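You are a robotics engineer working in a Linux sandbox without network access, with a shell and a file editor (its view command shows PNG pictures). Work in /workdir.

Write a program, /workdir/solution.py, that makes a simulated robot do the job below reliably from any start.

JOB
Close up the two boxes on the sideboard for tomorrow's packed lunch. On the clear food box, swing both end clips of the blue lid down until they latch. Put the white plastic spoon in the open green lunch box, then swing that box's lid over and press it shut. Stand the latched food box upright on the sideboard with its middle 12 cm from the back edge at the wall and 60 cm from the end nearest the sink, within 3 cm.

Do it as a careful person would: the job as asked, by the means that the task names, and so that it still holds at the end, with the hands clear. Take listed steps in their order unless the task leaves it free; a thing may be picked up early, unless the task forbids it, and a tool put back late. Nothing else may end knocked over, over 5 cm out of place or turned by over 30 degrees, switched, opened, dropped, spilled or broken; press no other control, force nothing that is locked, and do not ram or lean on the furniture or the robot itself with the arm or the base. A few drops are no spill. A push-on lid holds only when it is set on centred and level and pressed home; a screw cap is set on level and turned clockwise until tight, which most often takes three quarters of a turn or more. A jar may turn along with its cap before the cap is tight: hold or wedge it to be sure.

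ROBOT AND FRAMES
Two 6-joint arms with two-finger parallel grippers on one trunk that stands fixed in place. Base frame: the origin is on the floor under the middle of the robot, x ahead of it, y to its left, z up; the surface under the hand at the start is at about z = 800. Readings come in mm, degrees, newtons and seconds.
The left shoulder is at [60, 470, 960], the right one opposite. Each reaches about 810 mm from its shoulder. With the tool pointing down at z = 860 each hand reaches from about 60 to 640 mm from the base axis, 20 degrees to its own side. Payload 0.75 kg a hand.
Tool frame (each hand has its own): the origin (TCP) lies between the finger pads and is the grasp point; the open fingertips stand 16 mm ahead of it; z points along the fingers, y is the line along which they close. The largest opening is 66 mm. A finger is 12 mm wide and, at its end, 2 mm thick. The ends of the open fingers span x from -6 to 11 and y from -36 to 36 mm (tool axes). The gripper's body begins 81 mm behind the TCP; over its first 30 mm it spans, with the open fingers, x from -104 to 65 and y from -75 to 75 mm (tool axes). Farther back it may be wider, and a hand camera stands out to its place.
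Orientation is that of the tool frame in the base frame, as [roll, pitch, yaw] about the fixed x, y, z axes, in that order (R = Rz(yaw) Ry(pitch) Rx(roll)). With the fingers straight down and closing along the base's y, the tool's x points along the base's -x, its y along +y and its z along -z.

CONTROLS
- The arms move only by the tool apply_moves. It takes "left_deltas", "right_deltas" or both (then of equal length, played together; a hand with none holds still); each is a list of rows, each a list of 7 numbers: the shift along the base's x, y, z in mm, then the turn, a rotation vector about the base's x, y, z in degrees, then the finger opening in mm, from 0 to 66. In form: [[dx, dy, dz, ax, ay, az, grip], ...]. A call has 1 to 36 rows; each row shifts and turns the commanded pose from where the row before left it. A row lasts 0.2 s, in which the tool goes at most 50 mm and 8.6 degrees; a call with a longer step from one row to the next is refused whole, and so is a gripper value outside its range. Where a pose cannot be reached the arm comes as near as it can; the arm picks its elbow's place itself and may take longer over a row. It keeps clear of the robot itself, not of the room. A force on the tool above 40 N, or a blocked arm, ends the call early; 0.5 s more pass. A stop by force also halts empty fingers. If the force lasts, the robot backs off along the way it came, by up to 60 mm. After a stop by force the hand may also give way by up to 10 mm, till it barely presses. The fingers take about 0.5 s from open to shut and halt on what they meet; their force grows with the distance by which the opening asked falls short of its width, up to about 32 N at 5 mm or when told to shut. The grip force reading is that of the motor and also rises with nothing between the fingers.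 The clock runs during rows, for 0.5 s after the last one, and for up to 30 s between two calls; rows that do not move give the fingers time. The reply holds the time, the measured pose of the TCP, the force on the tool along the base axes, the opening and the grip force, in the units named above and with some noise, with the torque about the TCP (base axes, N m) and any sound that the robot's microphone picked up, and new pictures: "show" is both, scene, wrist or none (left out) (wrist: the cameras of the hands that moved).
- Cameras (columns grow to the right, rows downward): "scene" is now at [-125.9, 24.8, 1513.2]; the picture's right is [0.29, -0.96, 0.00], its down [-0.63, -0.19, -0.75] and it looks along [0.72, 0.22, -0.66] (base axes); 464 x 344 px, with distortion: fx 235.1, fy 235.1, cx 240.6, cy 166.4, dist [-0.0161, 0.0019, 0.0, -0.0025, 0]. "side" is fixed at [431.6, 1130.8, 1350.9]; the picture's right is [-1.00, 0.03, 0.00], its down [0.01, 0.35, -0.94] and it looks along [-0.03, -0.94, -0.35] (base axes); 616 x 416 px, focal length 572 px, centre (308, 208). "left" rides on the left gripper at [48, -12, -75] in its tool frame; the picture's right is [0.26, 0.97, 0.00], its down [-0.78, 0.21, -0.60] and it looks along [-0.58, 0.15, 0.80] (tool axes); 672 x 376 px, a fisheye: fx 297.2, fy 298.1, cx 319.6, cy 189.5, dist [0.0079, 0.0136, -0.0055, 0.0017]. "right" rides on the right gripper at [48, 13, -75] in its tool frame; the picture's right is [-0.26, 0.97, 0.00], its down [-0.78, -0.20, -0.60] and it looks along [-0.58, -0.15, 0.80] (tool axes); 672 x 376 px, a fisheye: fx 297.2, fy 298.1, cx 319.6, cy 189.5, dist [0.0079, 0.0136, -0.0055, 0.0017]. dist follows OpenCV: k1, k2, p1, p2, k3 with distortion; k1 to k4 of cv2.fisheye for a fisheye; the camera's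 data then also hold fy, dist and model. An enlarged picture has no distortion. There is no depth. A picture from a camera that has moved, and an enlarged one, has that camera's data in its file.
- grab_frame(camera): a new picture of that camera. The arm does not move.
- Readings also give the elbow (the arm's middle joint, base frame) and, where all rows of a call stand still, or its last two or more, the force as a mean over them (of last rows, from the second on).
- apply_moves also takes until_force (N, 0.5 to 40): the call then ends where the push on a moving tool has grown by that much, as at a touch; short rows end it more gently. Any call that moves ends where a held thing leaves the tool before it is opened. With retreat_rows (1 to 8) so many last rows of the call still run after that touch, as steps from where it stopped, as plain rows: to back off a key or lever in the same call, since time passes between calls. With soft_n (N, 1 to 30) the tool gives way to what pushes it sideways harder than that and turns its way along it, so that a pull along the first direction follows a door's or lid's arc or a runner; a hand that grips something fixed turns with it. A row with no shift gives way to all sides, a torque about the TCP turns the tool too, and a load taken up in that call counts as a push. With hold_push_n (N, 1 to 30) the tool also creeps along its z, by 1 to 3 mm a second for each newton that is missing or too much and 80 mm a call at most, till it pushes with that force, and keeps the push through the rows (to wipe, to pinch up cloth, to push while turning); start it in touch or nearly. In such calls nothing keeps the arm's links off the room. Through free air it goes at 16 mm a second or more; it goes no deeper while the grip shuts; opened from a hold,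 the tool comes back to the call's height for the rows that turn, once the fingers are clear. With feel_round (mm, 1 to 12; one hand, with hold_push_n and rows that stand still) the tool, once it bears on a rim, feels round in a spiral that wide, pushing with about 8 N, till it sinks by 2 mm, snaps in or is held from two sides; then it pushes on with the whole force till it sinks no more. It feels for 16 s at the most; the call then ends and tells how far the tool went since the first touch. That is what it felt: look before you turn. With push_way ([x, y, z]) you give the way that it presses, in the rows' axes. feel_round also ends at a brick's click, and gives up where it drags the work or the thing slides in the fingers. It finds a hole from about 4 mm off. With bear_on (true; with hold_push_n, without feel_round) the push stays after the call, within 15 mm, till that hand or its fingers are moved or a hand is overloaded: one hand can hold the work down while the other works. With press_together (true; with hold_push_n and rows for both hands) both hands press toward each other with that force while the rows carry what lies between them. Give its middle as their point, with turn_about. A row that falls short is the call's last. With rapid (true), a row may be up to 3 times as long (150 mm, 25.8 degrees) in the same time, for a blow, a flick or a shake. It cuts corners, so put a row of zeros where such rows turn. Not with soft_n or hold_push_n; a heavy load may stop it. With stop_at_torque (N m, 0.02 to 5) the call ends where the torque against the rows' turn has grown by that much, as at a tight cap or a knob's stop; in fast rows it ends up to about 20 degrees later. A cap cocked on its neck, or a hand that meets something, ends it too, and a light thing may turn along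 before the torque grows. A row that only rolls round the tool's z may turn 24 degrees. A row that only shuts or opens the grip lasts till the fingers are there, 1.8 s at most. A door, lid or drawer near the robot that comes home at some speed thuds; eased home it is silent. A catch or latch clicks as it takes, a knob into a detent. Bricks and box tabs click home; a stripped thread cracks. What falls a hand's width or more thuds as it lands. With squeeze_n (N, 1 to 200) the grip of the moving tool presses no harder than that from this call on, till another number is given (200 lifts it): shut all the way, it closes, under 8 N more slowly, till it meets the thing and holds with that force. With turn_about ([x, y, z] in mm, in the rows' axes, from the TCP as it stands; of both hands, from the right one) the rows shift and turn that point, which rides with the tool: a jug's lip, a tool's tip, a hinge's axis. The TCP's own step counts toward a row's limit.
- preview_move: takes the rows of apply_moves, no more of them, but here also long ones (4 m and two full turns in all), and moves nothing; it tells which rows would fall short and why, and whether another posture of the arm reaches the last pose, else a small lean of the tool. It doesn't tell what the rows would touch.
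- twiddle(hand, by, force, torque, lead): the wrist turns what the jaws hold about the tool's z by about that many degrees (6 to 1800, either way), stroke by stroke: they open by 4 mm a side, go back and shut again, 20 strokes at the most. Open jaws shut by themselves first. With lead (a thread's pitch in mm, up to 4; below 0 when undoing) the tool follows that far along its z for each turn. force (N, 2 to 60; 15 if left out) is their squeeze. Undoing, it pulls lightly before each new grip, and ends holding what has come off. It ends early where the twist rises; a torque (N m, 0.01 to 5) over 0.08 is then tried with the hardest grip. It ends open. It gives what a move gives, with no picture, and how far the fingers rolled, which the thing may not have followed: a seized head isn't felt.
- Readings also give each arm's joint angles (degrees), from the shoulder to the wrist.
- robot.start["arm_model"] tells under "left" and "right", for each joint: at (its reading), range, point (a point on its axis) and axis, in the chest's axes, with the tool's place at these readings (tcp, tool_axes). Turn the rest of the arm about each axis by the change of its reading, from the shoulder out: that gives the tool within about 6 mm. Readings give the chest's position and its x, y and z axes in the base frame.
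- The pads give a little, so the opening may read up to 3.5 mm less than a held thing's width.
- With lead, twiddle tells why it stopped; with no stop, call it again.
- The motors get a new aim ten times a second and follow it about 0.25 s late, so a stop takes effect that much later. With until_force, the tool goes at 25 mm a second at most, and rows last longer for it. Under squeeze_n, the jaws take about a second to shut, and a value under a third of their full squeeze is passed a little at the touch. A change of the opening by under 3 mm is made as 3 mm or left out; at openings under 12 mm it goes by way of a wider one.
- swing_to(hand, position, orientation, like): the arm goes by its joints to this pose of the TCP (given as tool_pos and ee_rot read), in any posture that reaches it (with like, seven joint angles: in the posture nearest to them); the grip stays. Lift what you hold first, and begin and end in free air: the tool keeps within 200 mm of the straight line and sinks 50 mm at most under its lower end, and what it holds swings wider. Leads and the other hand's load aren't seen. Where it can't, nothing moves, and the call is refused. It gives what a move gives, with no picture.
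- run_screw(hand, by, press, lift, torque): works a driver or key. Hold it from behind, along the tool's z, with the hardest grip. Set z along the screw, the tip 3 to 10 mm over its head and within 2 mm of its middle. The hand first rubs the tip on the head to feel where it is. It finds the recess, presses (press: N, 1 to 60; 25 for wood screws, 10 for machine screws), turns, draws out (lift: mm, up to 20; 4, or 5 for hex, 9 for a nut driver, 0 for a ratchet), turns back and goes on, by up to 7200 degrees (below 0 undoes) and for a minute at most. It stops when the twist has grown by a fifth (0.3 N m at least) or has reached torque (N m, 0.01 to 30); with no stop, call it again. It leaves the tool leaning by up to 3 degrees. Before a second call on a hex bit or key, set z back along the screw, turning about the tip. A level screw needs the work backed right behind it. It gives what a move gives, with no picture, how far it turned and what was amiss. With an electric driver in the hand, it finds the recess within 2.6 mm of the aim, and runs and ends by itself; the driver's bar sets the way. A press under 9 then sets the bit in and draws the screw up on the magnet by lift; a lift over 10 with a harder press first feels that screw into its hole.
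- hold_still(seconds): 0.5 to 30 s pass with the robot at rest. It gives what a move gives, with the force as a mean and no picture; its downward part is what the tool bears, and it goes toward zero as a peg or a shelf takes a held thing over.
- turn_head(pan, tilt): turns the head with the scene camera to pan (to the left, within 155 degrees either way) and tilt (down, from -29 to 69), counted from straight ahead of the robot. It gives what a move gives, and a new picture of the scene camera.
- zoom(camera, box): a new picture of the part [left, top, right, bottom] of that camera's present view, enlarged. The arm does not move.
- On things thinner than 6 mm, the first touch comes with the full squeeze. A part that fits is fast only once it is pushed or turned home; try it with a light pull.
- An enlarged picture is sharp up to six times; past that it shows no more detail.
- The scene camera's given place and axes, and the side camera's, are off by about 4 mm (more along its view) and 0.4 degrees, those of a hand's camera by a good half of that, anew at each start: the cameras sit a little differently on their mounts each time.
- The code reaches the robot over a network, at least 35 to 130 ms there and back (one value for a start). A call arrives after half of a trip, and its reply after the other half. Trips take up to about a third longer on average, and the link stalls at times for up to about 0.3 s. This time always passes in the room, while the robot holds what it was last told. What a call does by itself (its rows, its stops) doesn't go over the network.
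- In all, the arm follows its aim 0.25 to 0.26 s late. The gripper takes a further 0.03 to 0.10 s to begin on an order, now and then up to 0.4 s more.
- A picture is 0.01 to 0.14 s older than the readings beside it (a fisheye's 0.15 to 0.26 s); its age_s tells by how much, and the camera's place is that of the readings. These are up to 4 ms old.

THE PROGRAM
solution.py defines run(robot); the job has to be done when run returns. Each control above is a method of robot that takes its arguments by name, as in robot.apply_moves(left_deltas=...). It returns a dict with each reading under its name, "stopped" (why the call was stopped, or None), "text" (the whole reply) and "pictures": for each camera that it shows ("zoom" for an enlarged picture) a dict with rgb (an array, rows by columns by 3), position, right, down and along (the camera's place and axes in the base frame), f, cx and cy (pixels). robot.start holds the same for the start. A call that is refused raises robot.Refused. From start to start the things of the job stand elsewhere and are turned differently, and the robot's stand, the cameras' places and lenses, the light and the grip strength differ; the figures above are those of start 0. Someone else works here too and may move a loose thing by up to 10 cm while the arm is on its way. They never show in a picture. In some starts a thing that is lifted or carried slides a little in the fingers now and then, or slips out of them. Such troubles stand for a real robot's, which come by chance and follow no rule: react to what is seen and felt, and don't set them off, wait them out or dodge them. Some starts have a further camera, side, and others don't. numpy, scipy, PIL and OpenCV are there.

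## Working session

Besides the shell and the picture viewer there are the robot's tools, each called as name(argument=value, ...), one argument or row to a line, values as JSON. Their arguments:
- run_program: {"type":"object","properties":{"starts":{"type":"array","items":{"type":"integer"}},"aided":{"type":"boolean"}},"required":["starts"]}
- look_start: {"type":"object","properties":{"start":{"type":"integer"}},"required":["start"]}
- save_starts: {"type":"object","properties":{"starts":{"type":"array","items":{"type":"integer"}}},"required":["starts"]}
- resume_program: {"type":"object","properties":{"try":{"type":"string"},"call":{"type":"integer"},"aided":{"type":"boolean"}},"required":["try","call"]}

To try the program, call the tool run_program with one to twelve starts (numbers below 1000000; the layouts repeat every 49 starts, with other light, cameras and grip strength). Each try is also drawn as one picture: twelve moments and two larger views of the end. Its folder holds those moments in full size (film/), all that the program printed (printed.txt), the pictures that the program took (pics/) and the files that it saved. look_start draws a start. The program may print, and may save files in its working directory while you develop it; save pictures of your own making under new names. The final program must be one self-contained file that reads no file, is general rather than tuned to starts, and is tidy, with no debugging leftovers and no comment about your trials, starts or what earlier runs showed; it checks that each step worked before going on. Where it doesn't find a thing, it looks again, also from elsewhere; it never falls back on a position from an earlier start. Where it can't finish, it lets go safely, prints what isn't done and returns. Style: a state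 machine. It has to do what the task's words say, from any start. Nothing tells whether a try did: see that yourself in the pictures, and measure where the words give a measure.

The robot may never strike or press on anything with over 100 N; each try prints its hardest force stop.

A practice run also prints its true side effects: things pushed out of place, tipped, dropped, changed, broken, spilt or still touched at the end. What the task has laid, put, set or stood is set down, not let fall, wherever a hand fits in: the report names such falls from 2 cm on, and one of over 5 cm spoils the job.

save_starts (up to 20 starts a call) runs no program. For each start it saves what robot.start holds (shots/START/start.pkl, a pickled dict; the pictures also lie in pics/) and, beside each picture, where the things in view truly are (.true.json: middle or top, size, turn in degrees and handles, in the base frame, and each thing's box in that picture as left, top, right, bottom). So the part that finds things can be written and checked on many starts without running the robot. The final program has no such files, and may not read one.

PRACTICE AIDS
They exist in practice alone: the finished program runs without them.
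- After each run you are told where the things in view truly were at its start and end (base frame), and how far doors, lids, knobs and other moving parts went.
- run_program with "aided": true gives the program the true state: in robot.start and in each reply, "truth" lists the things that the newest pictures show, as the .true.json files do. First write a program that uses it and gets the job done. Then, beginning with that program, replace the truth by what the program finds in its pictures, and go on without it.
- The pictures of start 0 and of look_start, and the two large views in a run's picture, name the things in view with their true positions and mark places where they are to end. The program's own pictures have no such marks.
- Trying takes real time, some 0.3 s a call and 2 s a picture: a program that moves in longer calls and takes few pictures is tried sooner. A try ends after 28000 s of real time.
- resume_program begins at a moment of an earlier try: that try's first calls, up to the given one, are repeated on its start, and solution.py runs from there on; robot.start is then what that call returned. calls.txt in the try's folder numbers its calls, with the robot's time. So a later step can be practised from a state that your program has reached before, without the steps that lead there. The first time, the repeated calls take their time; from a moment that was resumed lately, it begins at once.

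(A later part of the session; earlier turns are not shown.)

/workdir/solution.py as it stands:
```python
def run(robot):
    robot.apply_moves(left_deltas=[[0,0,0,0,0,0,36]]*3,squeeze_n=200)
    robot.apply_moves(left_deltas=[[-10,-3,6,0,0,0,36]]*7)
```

```bash
cd /workdir && ls && wc -l src/*.py && cat build.sh && cat src/g_job.py
```

```text
a.txt
aligns.py
b.txt
brief.py
build.sh
exp1.py
exp2.py
fit0.py
fit1.py
grip0.py
lib.py
mont.py
old
pics
replay.py
runs
shots
show.sh
solution.py
squeeze.py
src
start0
t1.py
t10.py
t11.py
t12.py
t13.py
t14.py
t2.py
t3.py
t4.py
t5.py
t6.py
t7.py
t8.py
t9.py
tab.py
tab2.py
  113 src/a_kin.py
  181 src/b_shapes.py
   49 src/c_cam.py
  164 src/d_see.py
   84 src/d_zroom.py
  155 src/e_arm.py
  276 src/f_plan.py
  377 src/g_job.py
   39 src/rec.py
 1438 total
#!/bin/bash
cd /workdir
cat src/[a-y]_*.py > solution.py
if [ "$1" != final ]; then cat src/rec.py >> solution.py; echo "run=recorded(run)" >> solution.py; [ -n "$2" ] && cat $2 >> solution.py; fi
python3 -c "import ast;ast.parse(open('solution.py').read())"


# ---------------------------------------------------------------- the job

PARKED = {hand: (xyz(265, 1.02 * at[1], 1040), pointing(0, 0)) for hand, at in SHOULDER.items()}
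HEAD, HEAD_ASIDE = dict(pan=7, tilt=45), (dict(pan=32, tilt=38), dict(pan=-20, tilt=50))
STEPS = ("latching the food box", "putting the spoon in the lunch box", "shutting the lunch box",
         "standing the food box in its place")


def note(*words):
    print(*words)


@dataclass
class Load:
    """The spoon in a hand: the grasp, its points in the tool frame, the pose over its old place and the readings there."""
    arm: Arm
    grasp: tuple
    points: np.ndarray
    over: tuple
    readings: list


class Job:
    """The state machine. A state looks, then either hands over or does its work and comes round again to check it."""

    def __init__(self, robot):
        self.body = Body(robot)
        self.arms = self.body.arms
        self.eyes = {hand: Eye(Camera(robot.start["pictures"][hand]), arm) for hand, arm in self.arms.items()}
        self.has_side_camera = "side" in robot.start["pictures"]
        self.room = self.food = self.lunch = self.spoon = self.load = None
        self.lunch_home = None      # the lunch box as it stood at first
        self.view = None            # the scene camera's picture, until an arm sets out again
        self.lid_angles = ()        # where the lunch box's lid may stand since it was last seen
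        self.clips_clicked = 0
        self.lid_clicked = False
        self.done = 0               # how many of the steps

    # ------------------------------------------------------------ looking

    def things(self):
        return [thing for thing in (self.food, self.lunch, self.spoon) if thing]

    def blockers(self, camera, kind=None):
        """The arms, and the things that stand nearer to a camera than the one of this kind."""
        parts = [part for arm in self.arms.values()
                 for part in arm_parts(arm)[:4 if np.linalg.norm(arm.p - camera.position) < 120 else None]]
        things = sorted(self.things(), key=lambda thing: np.linalg.norm(thing.origin - camera.position))
        for thing in things if kind in map(type, things) else ():
            if type(thing) is kind:
                break
            parts += thing.parts()
        return parts

    def views(self, kind):
        """The scene camera's picture, and then pictures from elsewhere, each with its camera's name."""
        yield "scene", self.view
        for aside in HEAD_ASIDE:
            self.body.turn_head(aside)
            yield "scene", self.body.picture("scene")
        if self.has_side_camera:
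            yield "side", self.body.picture("side")
        for hand in self.arms:
            yield hand, self.body.picture(hand)
        for thing in (self.lunch, self.food) if kind is Spoon else ():
            yield self.peek(thing)

    def measure(self, kind, name, view, yaw=None):
        """A thing of this kind in a camera's view, measured in an enlarged picture where that helps; or None."""
        for thing in search(kind, view, self.blockers(view), yaw)[:1]:
            close = view if view.fisheye else self.body.enlarged(name, view, np.vstack(thing.parts()))
            sight = Sight(close, kind.mask(close.rgb), self.blockers(view, None if view.fisheye else kind))
            thing = fitted(thing, sight)
            overlap, shown = sight.match(thing.parts())
            note("seen", name, kind.name, thing.state, "%.2f %.2f" % (overlap, shown))
            if overlap > kind.least_overlap and shown > (0.3 if view.fisheye else 0.4):
                return thing
        return None

    def locate(self, kind, yaw=None):
        for name, view in self.views(kind):
            thing = self.measure(kind, name, view, yaw) or yaw is not None and self.measure(kind, name, view)
            if thing:
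                if view is not self.view:
                    self.view = None
                return thing
        self.view = None
        raise Retry(f"the {kind.name} is not to be seen")

    def scene(self):
        if self.view is None:
            self.park()
            self.body.turn_head(HEAD)
            self.view = self.body.picture("scene")
        return self.view

    def look(self):
        """Bring the places of the two boxes up to date."""
        if self.view is None:
            self.scene()
            self.food = self.locate(FoodBox)
            self.scene()
            self.lunch = self.locate(LunchBox, self.lunch and self.lunch.yaw)
            self.lid_angles = ()

    def align(self, arm, thing, spread):
        """Find how far a hand truly stands off its reading, from its own camera's view of a thing."""
        camera = self.body.picture(arm.name)
        held = [self.load.points @ arm.R.T + arm.p] if self.load else []
        sight = Sight(camera, thing.mask(camera.rgb), self.blockers(camera) + held)
        parts = thing.parts()

        def model(error):
            return [(part - arm.p - error[:3]) @ from_vector(error[3:]) + arm.p for part in parts]

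        error = sight.fit(model, arm.error, spread)
        overlap, shown = sight.match(model(error))
        note("align", arm.name, thing.name, error, "%.2f %.2f" % (overlap, shown), arm.q.round())
        if overlap < thing.least_overlap - 0.05 or np.linalg.norm(error[:3]) > 30 or np.linalg.norm(error[3:]) > 13:
            raise Retry(f"the {thing.name} is not where it was")
        arm.error = error
        return camera.corrected(arm.p, error)

    def peek(self, thing):
        """A hand's picture down into or round a thing, with that hand's name."""
        plan = best_of(self.planner().overlook(hand, thing) for hand in self.arms)
        if not plan:
            raise Retry(f"no hand can look at the {thing.name}")
        self.park(but=plan.hand)
        self.travel({self.arms[plan.hand]: plan.poses[0]}, 66)
        return plan.hand, self.align(self.arms[plan.hand], thing, HAND_SPREAD)

    # ------------------------------------------------------------ moving

    def planner(self):
        return Planner(self.room, self.food, self.lunch, self.spoon)

    def bulk(self, arm, opening):
        """Points over a hand and what it holds."""
        if self.load and self.load.arm is arm:
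            return np.vstack([hand_points(8), self.load.points])
        return hand_points(opening)

    def travel(self, goals, opening=None):
        """Take arms through free air to poses; on the way the fingers take an opening."""
        lids = [LunchBox([*self.lunch.state[:3], angle]) for angle in self.lid_angles]
        self.view, paths = None, {}
        for arm, pose in goals.items():
            arm.grip = arm.grip if opening is None else float(opening)
            stops = self.planner().route(arm.name, inverse(arm.name, *arm.true_pose()), inverse(arm.name, *pose),
                                         self.bulk(arm, arm.grip), lids)
            paths[arm] = arm.sweep([inverse(arm.name, *arm.command(forward(arm.name, q)[2:])) for q in stops])
        if not self.body.follow(paths):
            raise Retry("an arm was stopped on its way")

    def park(self, but=None):
        """Take the arms out of the scene camera's view; a hand with the spoon waits over where it took it."""
        rests = {arm: self.load.over if self.load and self.load.arm is arm else PARKED[hand]
                 for hand, arm in self.arms.items() if hand != but}
        away = {arm: pose for arm, pose in rests.items() if np.linalg.norm(arm.p - pose[0]) > 50}
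        if away and self.room:
            self.travel(away)
        elif away:
            self.body.follow({arm: arm.line([(xyz(215, arm.p[1], min(arm.p[2], 1070)), arm.R), pose], 30)
                              for arm, pose in away.items()})
        for arm in rests:
            arm.error = np.zeros(6)

    def approach(self, thing, opening, *plans):
        """Bring hands to their plans' first poses, as their cameras see them against a thing; gives arms and poses."""
        if not all(plans):
            raise Retry(f"the hands cannot get at the {thing.name}")
        work = {self.arms[plan.hand]: plan for plan in plans}
        self.travel({arm: self.planner().viewpoint(plan, thing, self.eyes[arm.name], opening, self.bulk(arm, opening))
                     for arm, plan in work.items()}, opening)
        for arm in work:
            self.align(arm, thing, HAND_SPREAD)
        self.reach({arm: [arm.command(plan.poses[0])] for arm, plan in work.items()}, 15, settle=False)
        for arm in work:
            self.align(arm, thing, HAND_SPREAD / 3)
        return {arm: [arm.command(pose) for pose in plan.poses] for arm, plan in work.items()}

    def reach(self, ways, step, settle=True):
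        """Take hands along straight lines through free air, and make sure that they get there."""
        if not self.body.follow({arm: arm.line(poses, step) for arm, poses in ways.items()}):
            raise Retry("a hand was stopped on its way")
        if settle:
            self.body.settle({arm: poses[-1] for arm, poses in ways.items()})

    def release_spoon(self, *retreat):
        arm, self.load = self.load.arm, None
        self.body.grip(arm, 20)
        self.body.move(arm, *retreat, step=12)

    def holds_spoon(self):
        if self.load and self.load.arm.gap < 1.5:
            self.load = None
        return self.load is not None

    def put_spoon_back(self):
        self.park()
        arm, (over, (p, R)) = self.load.arm, self.load.readings
        self.reach({arm: [over]}, 15)
        self.body.move(arm, (p + 3 * UP, R), step=8, loaded=True)
        self.release_spoon(over)

    def slide(self, box, goal, swivel=0.0):
        """Bear on a box with the open fingertips and slide it to a place."""
        (arm, (_, (p0, R0), *way, back)), = self.approach(box, 50, self.planner().slide(box, goal, swivel)).items()
        self.reach({arm: [(p0 + 7 * UP, R0)]}, 15)
        bear = dict(hold_push_n=7, push_way=[0, 0, -1])
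        self.body.follow({arm: []}, rest=7, **bear)
        sunk = (arm.p - p0) * UP
        if self.body.move(arm, *[(p + sunk, R) for p, R in way], step=8, **bear):
            if box is self.food:
                self.food = box.moved(goal, swivel)
            else:
                self.spoon = self.spoon and self.spoon.moved(self.spoon.origin + goal - box.origin)
                self.lunch = box.moved(goal, swivel)
        left = arm.p - way[-1][0]
        self.body.move(arm, (arm.p + 25 * UP, arm.R), (back[0] + left + 10 * UP, arm.R), step=15)

    def made_room(self, box, plans_for, enough):
        """Slide a box to a better place for some plans if there is one; tells whether there was."""
        place = self.planner().better_place(box, plans_for, enough)
        note("make room", box.name, place - box.origin)
        if np.linalg.norm(place - box.origin) < 1:
            return False
        self.slide(box, place)
        return True

    # ------------------------------------------------------------ states

    def survey(self):
        self.view = None
        self.look()
        view = self.scene()
        self.spoon = self.measure(Spoon, "scene", view)
        room = Room.find(view, self.things(), self.blockers(view))
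        if room is None:
            raise Retry("the sideboard's edges are not to be seen")
        close = self.body.enlarged("scene", view, room.world(block((-400, 0), (-720, 0), (0,))))
        room = Room.find(close, self.things(), self.blockers(view)) or room
        room.map_clutter(view, self.things(), self.blockers(view))
        self.room, self.lunch_home = room, self.lunch
        note("room", room.state, room.goal())
        return self.latch_clips

    def latch_clips(self):
        self.look()
        if self.clips_clicked >= 2 and self.food.angles.max() < 60:
            self.done = 1
            return self.take_spoon
        if self.made_room(self.food, Planner.clips, 28):
            return self.latch_clips
        poses = self.approach(self.food, 0, *self.planner().clips())
        before = self.body.clicks - self.clips_clicked
        try:
            for stage in (1, 2):
                self.reach({arm: some[stage:stage + 1] for arm, some in poses.items()}, 10)
            if self.body.follow({arm: arm.line(some[3:], 4) for arm, some in poses.items()}, loaded=True):
                self.body.squeeze(lambda: self.body.clicks - before >= 2)
            aside = {arm: 2.2 * (some[2][0] - some[3][0]) for arm, some in poses.items()}
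            self.body.follow({arm: arm.line([(arm.p + aside[arm], arm.R)], 10) for arm in poses})
            self.body.follow({arm: arm.line([(some[0][0] + aside[arm] / 4, some[0][1])], 15) for arm, some in poses.items()})
        finally:
            self.clips_clicked = self.body.clicks - before
        return self.latch_clips

    def take_spoon(self):
        self.look()
        self.scene()
        self.spoon = self.locate(Spoon)
        if self.lunch.contains(self.spoon):
            return self.spoon_packed()
        self.park()
        pick, grasp = self.planner().spoon_move(self.spoon)
        (arm, (over, (p, R))), = self.approach(self.spoon, 28, pick).items()
        self.reach({arm: [(p + 12 * UP, R)]}, 15)
        self.body.move(arm, (p - 3 * UP, R), step=5, loaded=True)
        self.body.grip(arm, 0)
        points = (np.vstack(self.spoon.parts()) - pick.poses[1][0]) @ pick.poses[1][1]
        self.load, self.spoon = Load(arm, grasp, points, pick.poses[0], [over, (arm.p, arm.R)]), None
        self.body.move(arm, over, step=12)
        return self.lay_spoon

    def lay_spoon(self):
        if not self.holds_spoon():
            return self.take_spoon
        put = self.planner().spoon_put(self.load.arm.name, self.load.grasp)
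        (arm, (over, low, down)), = self.approach(self.lunch, 0, put).items()
        self.reach({arm: [low]}, 12)
        self.body.move(arm, down, step=8, loaded=True)
        self.release_spoon(low, over)
        self.spoon = self.measure(Spoon, *self.peek(self.lunch))
        return self.spoon_packed() if self.spoon and self.lunch.contains(self.spoon) else self.take_spoon

    def spoon_packed(self):
        self.done = 2
        return self.swing_lid

    def swing_lid(self):
        self.look()
        if self.lunch.angles[0] < 15:
            self.spoon = None
            return self.press_lid
        if self.made_room(self.lunch, Planner.lid_pushes, 22):
            return self.swing_lid
        (arm, (_, behind, *sweep)), = self.approach(self.lunch, 0, *self.planner().lid_pushes()).items()
        self.reach({arm: [behind]}, 12)
        clicks, self.lid_angles = self.body.clicks, np.linspace(0, min(self.lunch.angles[0], 55), 4)
        self.body.move(arm, *sweep, step=8)
        self.lid_clicked = self.body.clicks > clicks
        return self.swing_lid

    def press_lid(self):
        self.look()
        if self.lunch.angles[0] > 15:
            return self.swing_lid
        if self.lid_clicked:
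            self.done = 3
            return self.return_lunch_box
        plan = best_of(self.planner().lid_press(hand) for hand in self.arms)
        (arm, (over, near, _)), = self.approach(self.lunch, 0, plan).items()
        self.reach({arm: [near]}, 15)
        clicks = self.body.clicks
        for force in (12, 20, 30):
            if self.body.clicks == clicks:
                self.body.follow({arm: []}, rest=12, hold_push_n=force, push_way=[0, 0, -1])
        self.lid_clicked = self.body.clicks > clicks
        self.body.move(arm, over)
        return self.press_lid

    def return_lunch_box(self):
        self.look()
        home, swivel = self.lunch_home.origin, wrap(self.lunch_home.yaw - self.lunch.yaw)
        note("off home", home - self.lunch.origin, round(swivel))
        if np.linalg.norm(home - self.lunch.origin) < 22 and abs(swivel) < 22:
            return self.stand_food_box
        self.slide(self.lunch, home, swivel)
        return self.return_lunch_box

    def stand_food_box(self):
        self.look()
        goal = self.room.goal()
        note("off", goal - self.food.origin)
        if np.linalg.norm(goal - self.food.origin) < 10:
            self.done = 4
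            return None
        self.slide(self.food, goal)
        return self.stand_food_box

    def run(self):
        state, visits, unsure = self.survey, Counter(), False
        while state and visits[state] < 7:
            visits[state] += 1
            note("==", state.__name__)
            try:
                if unsure:
                    self.view = None
                    self.holds_spoon()
                    self.look()
                state, unsure = state(), False
            except (Retry, self.body.robot.Refused) as trouble:
                print(f"Looking again: {trouble}.")
                unsure = True
        with suppress(Retry, self.body.robot.Refused):
            if self.holds_spoon():
                self.put_spoon_back()
            self.park()
        print("The job is done." if self.done == len(STEPS) else "Not done: " + "; ".join(STEPS[self.done:]) + ".")


def run(robot):
    Job(robot).run()
```

```bash
cd /workdir && cat src/f_plan.py
```

```text
# ---------------------------------------------------------------- planning

TIP = np.array([3.0, 0, 16])                # middle of the fingers' ends, in the tool frame
WHOLE_HAND, BEHIND_TIPS, BEHIND_FINGERS = 100, -25, -63     # what must keep clear: all short of this tool z
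FOREARM_RADII = np.array([34, 34, 34, 34, 34, 26, 26, 26, 26, 30, 45, 45])     # from the wrist to the elbow


@dataclass
class Plan:
    """Tool poses for one hand; it first stops at the first of them to look."""
    hand: str
    poses: list
    score: float
    clearance: float


def over_top(points):
    return points[..., 2] - TOP


def clearance(hand, q, points, obstacles):
    """Least distance of an arm from obstacles, each a distance function and how much of the hand it counts for."""
    elbow, wrist, p, R = forward(hand, q)
    links = np.moveaxis(np.linspace(wrist, elbow, len(FOREARM_RADII)), 0, -2)
    cloud = points @ transposed(R) + p[..., None, :]
    return np.minimum.reduce([np.minimum(distance(cloud[..., points[:, 2] < reach, :]).min(-1),
                                         (distance(links) - FOREARM_RADII).min(-1)) for distance, reach in obstacles])


def choose(hand, p, R, cost, gap, obstacles, least=6.0, ample=22.0):
    """The best of many candidates, each a row of poses; obstacles has a list for each pose, or None."""
    R = np.broadcast_to(R if R.ndim == 4 else R[:, None], p.shape + (3,))
    q = inverse(hand, p, R)
    slack = joint_slack(q).min(1)
    merit = np.minimum(slack, 16) - cost
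    points = hand_points(gap)
    corners = np.vstack([part[[0, 3, 5, 6]] for part in hand_parts(gap)])

    def best_among(batch, cloud, to_beat):
        free = np.full(len(batch), ample)
        for stage in reversed([k for k, some in enumerate(obstacles) if some]):
            if len(batch):
                free = np.minimum(free, clearance(hand, q[batch, stage], cloud, obstacles[stage]))
            keep = (free >= least) & (merit[batch] + free > to_beat)
            batch, free = batch[keep], free[keep]
        return sorted(zip(merit[batch] + free, free, batch), reverse=True)

    order, best = np.flatnonzero(slack > 2), (-np.inf, 0, None)
    order = order[np.argsort(-merit[order])]
    for first in range(0, len(order), 1500):
        if merit[order[first]] + ample <= best[0]:
            break
        hopeful = best_among(order[first:first + 1500], corners, best[0])
        for at in range(0, min(len(hopeful), 300), 30):
            batch = np.array([k for bound, _, k in hopeful[at:at + 30] if bound > best[0]], int)
            best = (best_among(batch, points, best[0]) or [best])[0]
    score, free, k = best
    return None if k is None else Plan(hand, list(zip(p[k], R[k])), score, free)


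def best_of(plans):
    return max((plan for plan in plans if plan), key=lambda plan: plan.score, default=None)


def azimuth(v):
    return np.degrees(np.arctan2(v[..., 1], v[..., 0]))


def tool_at(R, tool_point, *places):
    """TCP positions that bring a point of the tool to each of the places in turn."""
    return np.stack([place - turned(R, tool_point) for place in places], 1)


def lowest_tip(R):
    """The lower edge of the fingers' ends, in the tool frame."""
    return TIP - 6 * xyz(np.clip(4 * R[..., 2, 0], -1, 1), 0, 0)


class Planner:
    """Finds hand poses and ways among the things as they were last seen."""

    def __init__(self, room, food, lunch, spoon=None):
        self.room, self.food, self.lunch, self.spoon = room, food, lunch, spoon
        self.random = np.random.default_rng(0)

    def obstacles(self, food=WHOLE_HAND, lunch=WHOLE_HAND, top=WHOLE_HAND):
        every = [(self.room.distance, WHOLE_HAND), (over_top, top), (self.food.distance, food), (self.lunch.distance, lunch)]
        return [(distance, reach) for distance, reach in every if reach is not None]

    def route(self, hand, start, goal, points, extra=()):
        """Postures that lead from start to goal, bent at random until the arm has room all the way."""
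        obstacles = self.obstacles() + [(thing.distance, WHOLE_HAND) for thing in extra]
        ends = clearance(hand, np.array([start, goal]), points, obstacles)

        def judged(stops):
            q = np.vstack([np.linspace(a, b, int(np.abs(b - a)[:3].max() / 2 + np.abs(b - a)[3:].max() / 8) + 2)[1:]
                           for a, b in zip(stops, stops[1:])])
            gone = np.cumsum(np.linalg.norm(np.diff(forward(hand, np.vstack([start, q]))[2], axis=0), axis=1))
            wanted = np.minimum(32, np.minimum(ends[0] + gone / 5, ends[1] + (gone[-1] - gone) / 5) - 2)
            free = clearance(hand, q, points, obstacles)
            lack = np.maximum(wanted - free, 0)
            return lack.max() + lack.sum() / 4 + gone[-1] / 60, lack.max(), free.min(), stops

        straight = start + np.array([0, 0.12, 0.3, 0.5, 0.7, 0.88, 1])[:, None] * (goal - start)
        best = judged(straight)
        for attempt in range(500):
            if best[1] < 2 + attempt / 80:
                break
            bump = np.exp(-((np.arange(7) - self.random.uniform(0.5, 5.5)) / self.random.uniform(0.7, 4)) ** 2)
            shift = self.random.normal(0, self.random.uniform(1, 14) * np.array([1, 1, 1.3, 1, 1.5, 1]))
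            stops = np.clip((straight if attempt < 40 else best[3]) + bump[:, None] * shift, JOINT_LOW, JOINT_HIGH)
            best = min(best, judged(np.vstack([start, stops[1:-1], goal])), key=lambda way: way[0])
        if best[2] < min(10, ends.min() - 5):
            raise Retry(f"the {hand} arm has no free way")
        return best[3][1:]

    def viewpoint(self, plan, thing, eye, gap, points):
        """A pose near a plan's first one from which the hand's camera fixes the hand well against a thing."""
        p0, R0 = plan.poses[0]
        back, rise, side, nod = grid((0, 35, 70, 105), (0, 40), (-50, 0, 50), (-12, 0, 12, 24))
        shares = np.array([1, 0.66, 0.33])
        shift = xyz(side, 0, -back) @ R0.T + rise[:, None] * UP
        p, R = p0 + shift[:, None] * shares[:, None], R0 @ turn(1, nod[:, None] * shares)
        q = inverse(plan.hand, p, R)
        free = clearance(plan.hand, q, points, self.obstacles())
        cost = (6 * np.array([eye.doubt(thing, pose, gap) for pose in zip(p[:, 0], R[:, 0])])
                + np.linalg.norm(shift, axis=1) / 25 + np.abs(nod) / 8 + np.maximum(28 - free[:, 0], 0)
                + 3 * np.maximum(14 - free.min(1), 0) + 3 * np.maximum(6 - joint_slack(q).min(1), 0))
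        return p[cost.argmin(), 0], R[cost.argmin(), 0]

    def overlook(self, hand, thing):
        """A pose from which a hand's camera looks down into or round a thing."""
        swing, tilt, roll, away = grid(range(-30, 31, 15), range(10, 46, 5), range(-90, 91, 45), (110, 150))
        R = pointing(azimuth(thing.origin - SHOULDER[hand]) + swing, tilt, roll)
        p = thing.origin + 30 * R[..., 0] - away[:, None] * R[..., 2]
        cost = tilt / 3 + np.abs(swing) / 15 + np.abs(roll) / 45 + np.abs(away - 150) / 10
        return choose(hand, p[:, None], R, cost, 66, [self.obstacles()], least=15, ample=30)

    def clip(self, hand, end):
        """Shut fingers come down on the clip at one end (+1 or -1) and then push it toward the box."""
        swing, tilt, roll = grid(range(-50, 51, 5), range(30, 61, 5), range(-90, 91, 30))
        R = pointing(self.food.yaw + 90 + 90 * end + swing, tilt, roll)
        places = [self.food.world([end * out, 0, z]) for out, z in ((104, 105), (100, 72), (100, 40), (90, 40))]
        cost = (swing / 16) ** 2 + np.abs(tilt - 45) / 3 + np.abs(roll) / 25
        near = self.obstacles(food=BEHIND_TIPS, top=BEHIND_TIPS)
        return choose(hand, tool_at(R, 2 * TIP - lowest_tip(R), *places), R, cost, 0, [self.obstacles(), near, near, near])

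    def clips(self):
        left_end = 1 if self.food.R[1, 0] > 0 else -1
        return [self.clip("left", left_end), self.clip("right", -left_end)]

    def spoon_pick(self, hand, spoon, grasp):
        """Poses over the spoon and at it; a grasp is a place along it and the tool's axes in its frame."""
        along, axes = grasp
        lean = np.array([0.0, -8, 8, -16, 16])
        R = turn(0, lean) @ axes
        p = spoon.world(xyz(along - 8 * axes[0, 2] / axes[2, 2], 0, np.abs(lean) / 6) - turned(R, lowest_tip(R)))
        R = spoon.R @ R
        cost = np.abs(lean) / 3 + abs(along - 10) / 8 + 7 * abs(axes[0, 2])
        return choose(hand, np.stack([p - 55 * R[..., 2], p], 1), R, cost, 24, [self.obstacles(top=BEHIND_TIPS)] * 2, ample=18)

    def spoon_put(self, hand, grasp):
        """Poses over the lunch box and down in it, where the spoon or the fingers meet its floor."""
        along, axes = grasp
        x, y, skew, way, lean, pitch = grid((-8, 0, 8), range(-36, 13, 12), range(-30, 31, 10), (0, 180),
                                            range(-32, 33, 8), (-12, -6, 0, 6, 12))
        lay = turn(2, skew + way) @ turn(1, pitch) @ turn(0, lean)
        tips = np.array([along - 8 * axes[0, 2] / axes[2, 2], 0, 0])
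        held = turned(lay[:, None], np.vstack([Spoon.BOWL, Spoon.HANDLE, tips]))
        middle = xyz(x, y, 5 - np.abs(pitch) / 2 - held[..., 2].min(1))
        margin = -LunchBox.outside(held + middle[:, None]).max(1)
        cost = np.abs(lean) / 5 + (pitch / 4) ** 2 + 0.7 * np.maximum(18 - margin, 0)
        p = self.lunch.world(middle + turned(lay, tips - axes @ lowest_tip(axes)))
        p, fit = np.stack([p + 65 * UP, p + 30 * UP, p], 1), margin > 7
        return choose(hand, p[fit], self.lunch.R @ lay[fit] @ axes, cost[fit], 20, [self.obstacles(top=BEHIND_TIPS)] * 3, ample=18)

    def spoon_move(self, spoon):
        """The grasp that suits both ends of the spoon's way best, with the plan for taking it."""
        grasps = [(along, pointing(*angles)) for along, *angles in grid((10, -20, -45), (0, 180), range(0, 51, 10), (0, 180)).T]
        picks = [(plan, grasp) for grasp in grasps for hand in SHOULDER if (plan := self.spoon_pick(hand, spoon, grasp))]
        best = (-np.inf, None, None)
        for pick, grasp in sorted(picks, key=lambda pair: -pair[0].score):
            put = pick.score > best[0] and self.spoon_put(pick.hand, grasp)
            if put and min(pick.score, put.score + 3) > best[0]:
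                best = (min(pick.score, put.score + 3), pick, grasp)
        return best[1:]

    def lid_obstacles(self, angles, reach):
        lids = [(lambda points, a=a: self.lunch.lid_distance(points, a), reach) for a in angles]
        return self.obstacles(lunch=None) + [(self.lunch.tray_distance, WHOLE_HAND)] + lids

    def lid_push(self, hand):
        """Shut fingers get behind the open lid and push it over till it falls."""
        box, angle = self.lunch, self.lunch.angles[0]
        x, y, off, swing, tilt, roll = grid((-60, -30, 0, 30, 60), (-42, -30, -15), (20, 40, 60, 80), range(-75, 76, 15),
                                            range(15, 76, 10), (0, 90, -90, 180))
        R = pointing(azimuth(box.origin - SHOULDER[hand]) + swing, tilt, roll)
        facing = R[..., 2] @ box.R @ turn(0, -angle) @ -UP
        cost = 12 * np.maximum(0.4 - facing, 0) + off / 15 + (x / 30) ** 2 + np.abs(y + 30) / 5 + np.abs(roll) / 60
        fit = facing > -0.45
        x, y, off, R, cost = x[fit], y[fit], off[fit], R[fit], cost[fit]
        angles = np.linspace(angle, max(min(angle - 25, 52), 10), 4)
        arc = [box.world(box.swung(xyz(x, y, box.LID_TOP), a)) for a in angles]
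        behind = arc[0] + off[:, None] * box.R[:, 1]
        swept = [self.lid_obstacles([a, a - 12, a - 24], BEHIND_FINGERS) for a in angles]
        obstacles = [self.obstacles(), self.obstacles(), *swept, self.lid_obstacles(angles[-1:], WHOLE_HAND)]
        p = tool_at(R, TIP, behind - 35 * R[..., 2] + 20 * UP, behind, *arc, arc[-1] - 25 * R[..., 2] + 50 * UP)
        return choose(hand, p, R, cost, 0, obstacles, least=10)

    def lid_pushes(self):
        return [best_of(self.lid_push(hand) for hand in SHOULDER)]

    def lid_press(self, hand):
        """Shut fingers come down on the lowered lid, near its catch but over the box's foot."""
        x, swing, tilt = grid((-25, 0, 25), range(-45, 46, 15), range(0, 61, 5))
        R = pointing(azimuth(self.lunch.origin - SHOULDER[hand]) + swing, tilt)
        place = self.lunch.world(xyz(x, -44, self.lunch.LID_TOP))
        cost = np.abs(x) / 12 + np.abs(swing) / 10 + np.abs(tilt - 15) / 6
        return choose(hand, tool_at(R, lowest_tip(R), place + 70 * UP, place + 10 * UP, place - 10 * UP), R, cost, 0,
                      [self.obstacles(), self.obstacles(lunch=BEHIND_TIPS), None])

    def way(self, box, goal):
        """Places, close after one another, through which a box can slide to a goal."""
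        others = [thing.distance for thing in (self.food, self.lunch, self.room) if thing is not box]
        if self.spoon and not self.lunch.contains(self.spoon):
            others.append(self.spoon.distance)
        start, bulk = box.origin, box.bulk() - box.origin
        ways = [np.vstack([np.linspace(a, b, int(np.linalg.norm(b - a) / 25) + 2)[1:] for a, b in zip(stops, stops[1:])])
                for stops in ([start, goal], *([start, start + (goal - start) * share, goal] for share in np.eye(3)[:2]))]

        def free(places):
            return np.minimum.reduce([distance(places[:, None] + bulk).min(1) for distance in others])

        wanted = min(18, free(np.array([start, goal])).min())
        way = max(ways, key=lambda places: min(wanted - 3, free(places).min()))
        return way if free(way).min() > min(2, free(start[None])[0] - 3) else None

    def slide(self, box, goal, swivel=0.0):
        """The open fingertips bear on a box and slide it to a goal, turning it on the way by swivel."""
        way = self.way(box, goal)
        if way is None:
            return None
        others = self.obstacles(**{"food" if box is self.food else "lunch": None})
        spoon = [(self.spoon.distance, WHOLE_HAND)] if self.spoon else []
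        itself = [(box.distance, WHOLE_HAND), *spoon] if box is self.lunch and box.angles[0] > 15 else []
        spots, plans = box.spots(), []
        for hand in SHOULDER:
            k, swing, tilt, roll = grid(range(len(spots)), range(-60, 61, 10), range(0, 61, 5), (0, 180))
            spot, R = spots[k.astype(int)], pointing(azimuth(goal - SHOULDER[hand]) + swing, tilt, roll)
            cost = (np.abs(R[:, :, 1] @ box.R[:, 1]) * 6 + np.abs(swing) / 20 + np.abs(tilt - 20) / 6 + roll / 30
                    + np.linalg.norm(spot[:, :2], axis=1) / 15)
            down = box.world(spot) - turned(R, lowest_tip(R)) - box.origin
            lift = 25 * UP - (115 - spot[:, 2:]) * 0.7 * R[..., 2]
            turns = turn(2, swivel * np.r_[0, np.linspace(0, 1, len(way) + 1), 1])
            p = np.stack([down + lift, *[down] * (len(way) + 1), down + lift], 1)
            p = turned(turns, p) + np.vstack([box.origin, box.origin, way, goal])
            obstacles = [others + itself] * 2 + [others] * (len(way) + 1)
            plans.append(choose(hand, p, turns @ R[:, None], cost, 50, [
                [(distance, BEHIND_TIPS if distance is over_top else reach) for distance, reach in some] for some in obstacles]))
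        return best_of(plans)

    def better_place(self, box, plans_for, enough):
        """The nearest place for a box at which some plans score well enough; it may be the present one."""
        best = (-np.inf, box.origin)
        for shift in sorted(xyz(*grid(range(-180, 31, 30), range(-120, 121, 40)), 0), key=np.linalg.norm):
            place, cost = box.origin + shift, np.linalg.norm(shift) / 15 + 4 * shift.any()
            if enough - cost <= best[0]:
                break
            if self.room.local(place)[0] > 110 - Room.DEPTH and (not shift.any() or self.way(box, place) is not None):
                food, lunch = (thing.moved(place) if thing is box else thing for thing in (self.food, self.lunch))
                plans = plans_for(Planner(self.room, food, lunch))
                worth = min(enough, *(plan.score for plan in plans)) - cost if all(plans) else -np.inf
                if worth > best[0] and (not shift.any() or self.slide(box, place)):
                    best = (worth, place)
        return best[1]
```

```bash
cd /workdir && cat src/e_arm.py
```

```text
# ---------------------------------------------------------------- moving the arms

class Arm:
    """One arm: its readings, and the rows that take it along a path in spite of its joints' friction."""

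    def __init__(self, name, reply):
        self.name = name
        self.grip = 66.0
        self.lag = np.zeros(6)
        self.error = np.zeros(6)
        self.read(reply)
        self.aim = self.q

    def read(self, reply):
        self.p = np.array(reply[f"{self.name}_tool_pos"], float)
        self.R = Rotation.from_euler("xyz", reply[f"{self.name}_ee_rot"], degrees=True).as_matrix()
        self.q = inverse(self.name, self.p, self.R)
        self.gap = reply[f"{self.name}_finger_gap"]
        self.force = np.array(reply[f"{self.name}_force"], float)

    def command(self, pose):
        """The reading at which the hand truly has a pose, by the error that its camera last showed."""
        return pose[0] - self.error[:3], from_vector(self.error[3:]).T @ pose[1]

    def true_pose(self):
        return self.p + self.error[:3], from_vector(self.error[3:]) @ self.R

    def line(self, poses, step):
        """Joint angles, one set a row, along straight lines from the present aim through the poses."""
        p0, R0 = forward(self.name, self.aim)[2:]
        path = []
        for p, R in poses:
            swing = to_vector(R @ R0.T)
            n = int(np.ceil(max(np.linalg.norm(p - p0) / step, np.linalg.norm(swing) / 5, 0.1)))
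            t = np.arange(1, n + 1)[:, None] / n
            path.extend(inverse(self.name, p0 + t * (p - p0), from_vector(t * swing) @ R0))
            p0, R0 = p, R
        return path

    def sweep(self, postures):
        """Joint angles, one set a row, from the present aim through the postures."""
        q0, path = self.aim, []
        for q in postures:
            p, R = forward(self.name, np.linspace(q0, q, 13))[2:]
            shift = np.linalg.norm(np.diff(p, axis=0), axis=1).max()
            swing = np.linalg.norm(to_vector(R[1:] @ transposed(R[:-1])), axis=1).max()
            n = int(np.ceil(12 * max(shift / 32, swing / 6.5, np.abs(q - q0).max() / 90, 0.01)))
            path.extend(np.linspace(q0, q, n + 1)[1:])
            q0 = q
        return path

    def rows(self, path, lead):
        """The rows for a path; each joint's command runs ahead of it by its play, or by the share lead of it."""
        p0, R0 = forward(self.name, self.aim + self.lag)[2:]
        rows, anchor = [], self.aim.copy()
        self.lag = self.lag * (lead > 0)
        for q in path:
            moving = np.abs(q - anchor) > 0.08
            self.lag = np.where(moving & (self.lag * (q - anchor) <= 0), lead * JOINT_PLAY * np.sign(q - anchor), self.lag)
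            anchor = np.where(moving, q, anchor)
            p, R = forward(self.name, q + self.lag)[2:]
            shift, swing = p - p0, to_vector(R @ R0.T)
            n = int(max(np.linalg.norm(shift) / 49, np.linalg.norm(swing) / 8.5)) + 1
            rows += [[*(shift / n).tolist(), *(swing / n).tolist(), self.grip]] * n
            p0, R0, self.aim = p, R, q
        return rows

    def still(self):
        return [0.0] * 6 + [self.grip]


class Body:
    """The robot's controls, with the newest readings and what the microphone has picked up."""

    def __init__(self, robot):
        self.robot = robot
        self.arms = {name: Arm(name, robot.start) for name in SHOULDER}
        self.clicks = 0
        self.head = None

    def call(self, control, **arguments):
        reply = getattr(self.robot, control)(**arguments)
        if "left_tool_pos" in reply:
            for arm in self.arms.values():
                arm.read(reply)
        self.clicks += sum(line.count("click") for line in reply["text"].splitlines() if "heard" in line)
        return reply

    def follow(self, paths, loaded=False, rest=2, lead=1.0, **options):
        """Play joint paths on one arm or both; tells whether they ran to their end.

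        An arm that is loaded stands off its aim, so its readings do not replace the aim.
        """
        rows = {arm: arm.rows(path, lead) for arm, path in paths.items()}
        count = max(map(len, rows.values())) + rest
        rows = {arm: some + [arm.still()] * (count - len(some)) for arm, some in rows.items()}
        for first in range(0, count, 36):
            deltas = {f"{arm.name}_deltas": some[first:first + 36] for arm, some in rows.items()}
            reply = self.call("apply_moves", **deltas, **options)
            reset = "is now the measured one" in reply["text"]
            if reply["stopped"] or reset:
                break
        for arm in paths:
            if reset:
                arm.lag = JOINT_PLAY * [0, 1, 1, 0, 0, 0]
            if reset or reply["stopped"] or not loaded:
                arm.aim = arm.q
        return not reply["stopped"]

    def move(self, arm, *poses, step=20.0, **options):
        return self.follow({arm: arm.line(poses, step)}, **options)

    def settle(self, targets):
        """Correct arms in free air until they read the poses asked for."""
        for _ in range(4):
            off = {arm: arm.line([pose], 2) for arm, pose in targets.items() if np.linalg.norm(arm.p - pose[0]) > 2.2}
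            if not off or not self.follow(off, lead=0.4):
                return

    def squeeze(self, enough):
        """Swing both arms toward each other, step by step, till enough() or till they push as hard as they may.

        Only the base joints turn, for they have little friction to add to the force that is read.
        """
        steps = {arm: -0.7 * np.sign(SHOULDER[hand][1]) * np.eye(6)[0] for hand, arm in self.arms.items()}
        for _ in range(12):
            paths = {arm: np.linspace(arm.aim, arm.aim + step, 3) for arm, step in steps.items()}
            if enough() or not self.follow(paths, loaded=True, lead=0, rest=1):
                return
            if max(np.linalg.norm(arm.force) for arm in paths) > 34:
                return

    def grip(self, arm, opening, **options):
        arm.grip = float(opening)
        self.call("apply_moves", **{f"{arm.name}_deltas": [arm.still()] * 3}, **options)

    def turn_head(self, way):
        if way != self.head:
            self.call("turn_head", **way)
            self.head = way

    def picture(self, camera):
        return Camera(self.call("grab_frame", camera=camera)["pictures"][camera])

    def enlarged(self, camera, view, points):
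        """An enlarged picture round some points, given the camera's whole view."""
        height, width = view.rgb.shape[:2]
        pixels = view.project(points)
        middle = (pixels.min(0) + pixels.max(0)) / 2
        size = np.array([width, height]) * np.clip(1.2 * (np.ptp(pixels, axis=0) / [width, height]).max(), 1 / 6, 1)
        corner = np.clip(middle - size / 2, 0, [width, height] - size)
        box = [int(v) for v in (*corner, *(corner + size))]
        return Camera(self.call("zoom", camera=camera, box=box)["pictures"]["zoom"])
```

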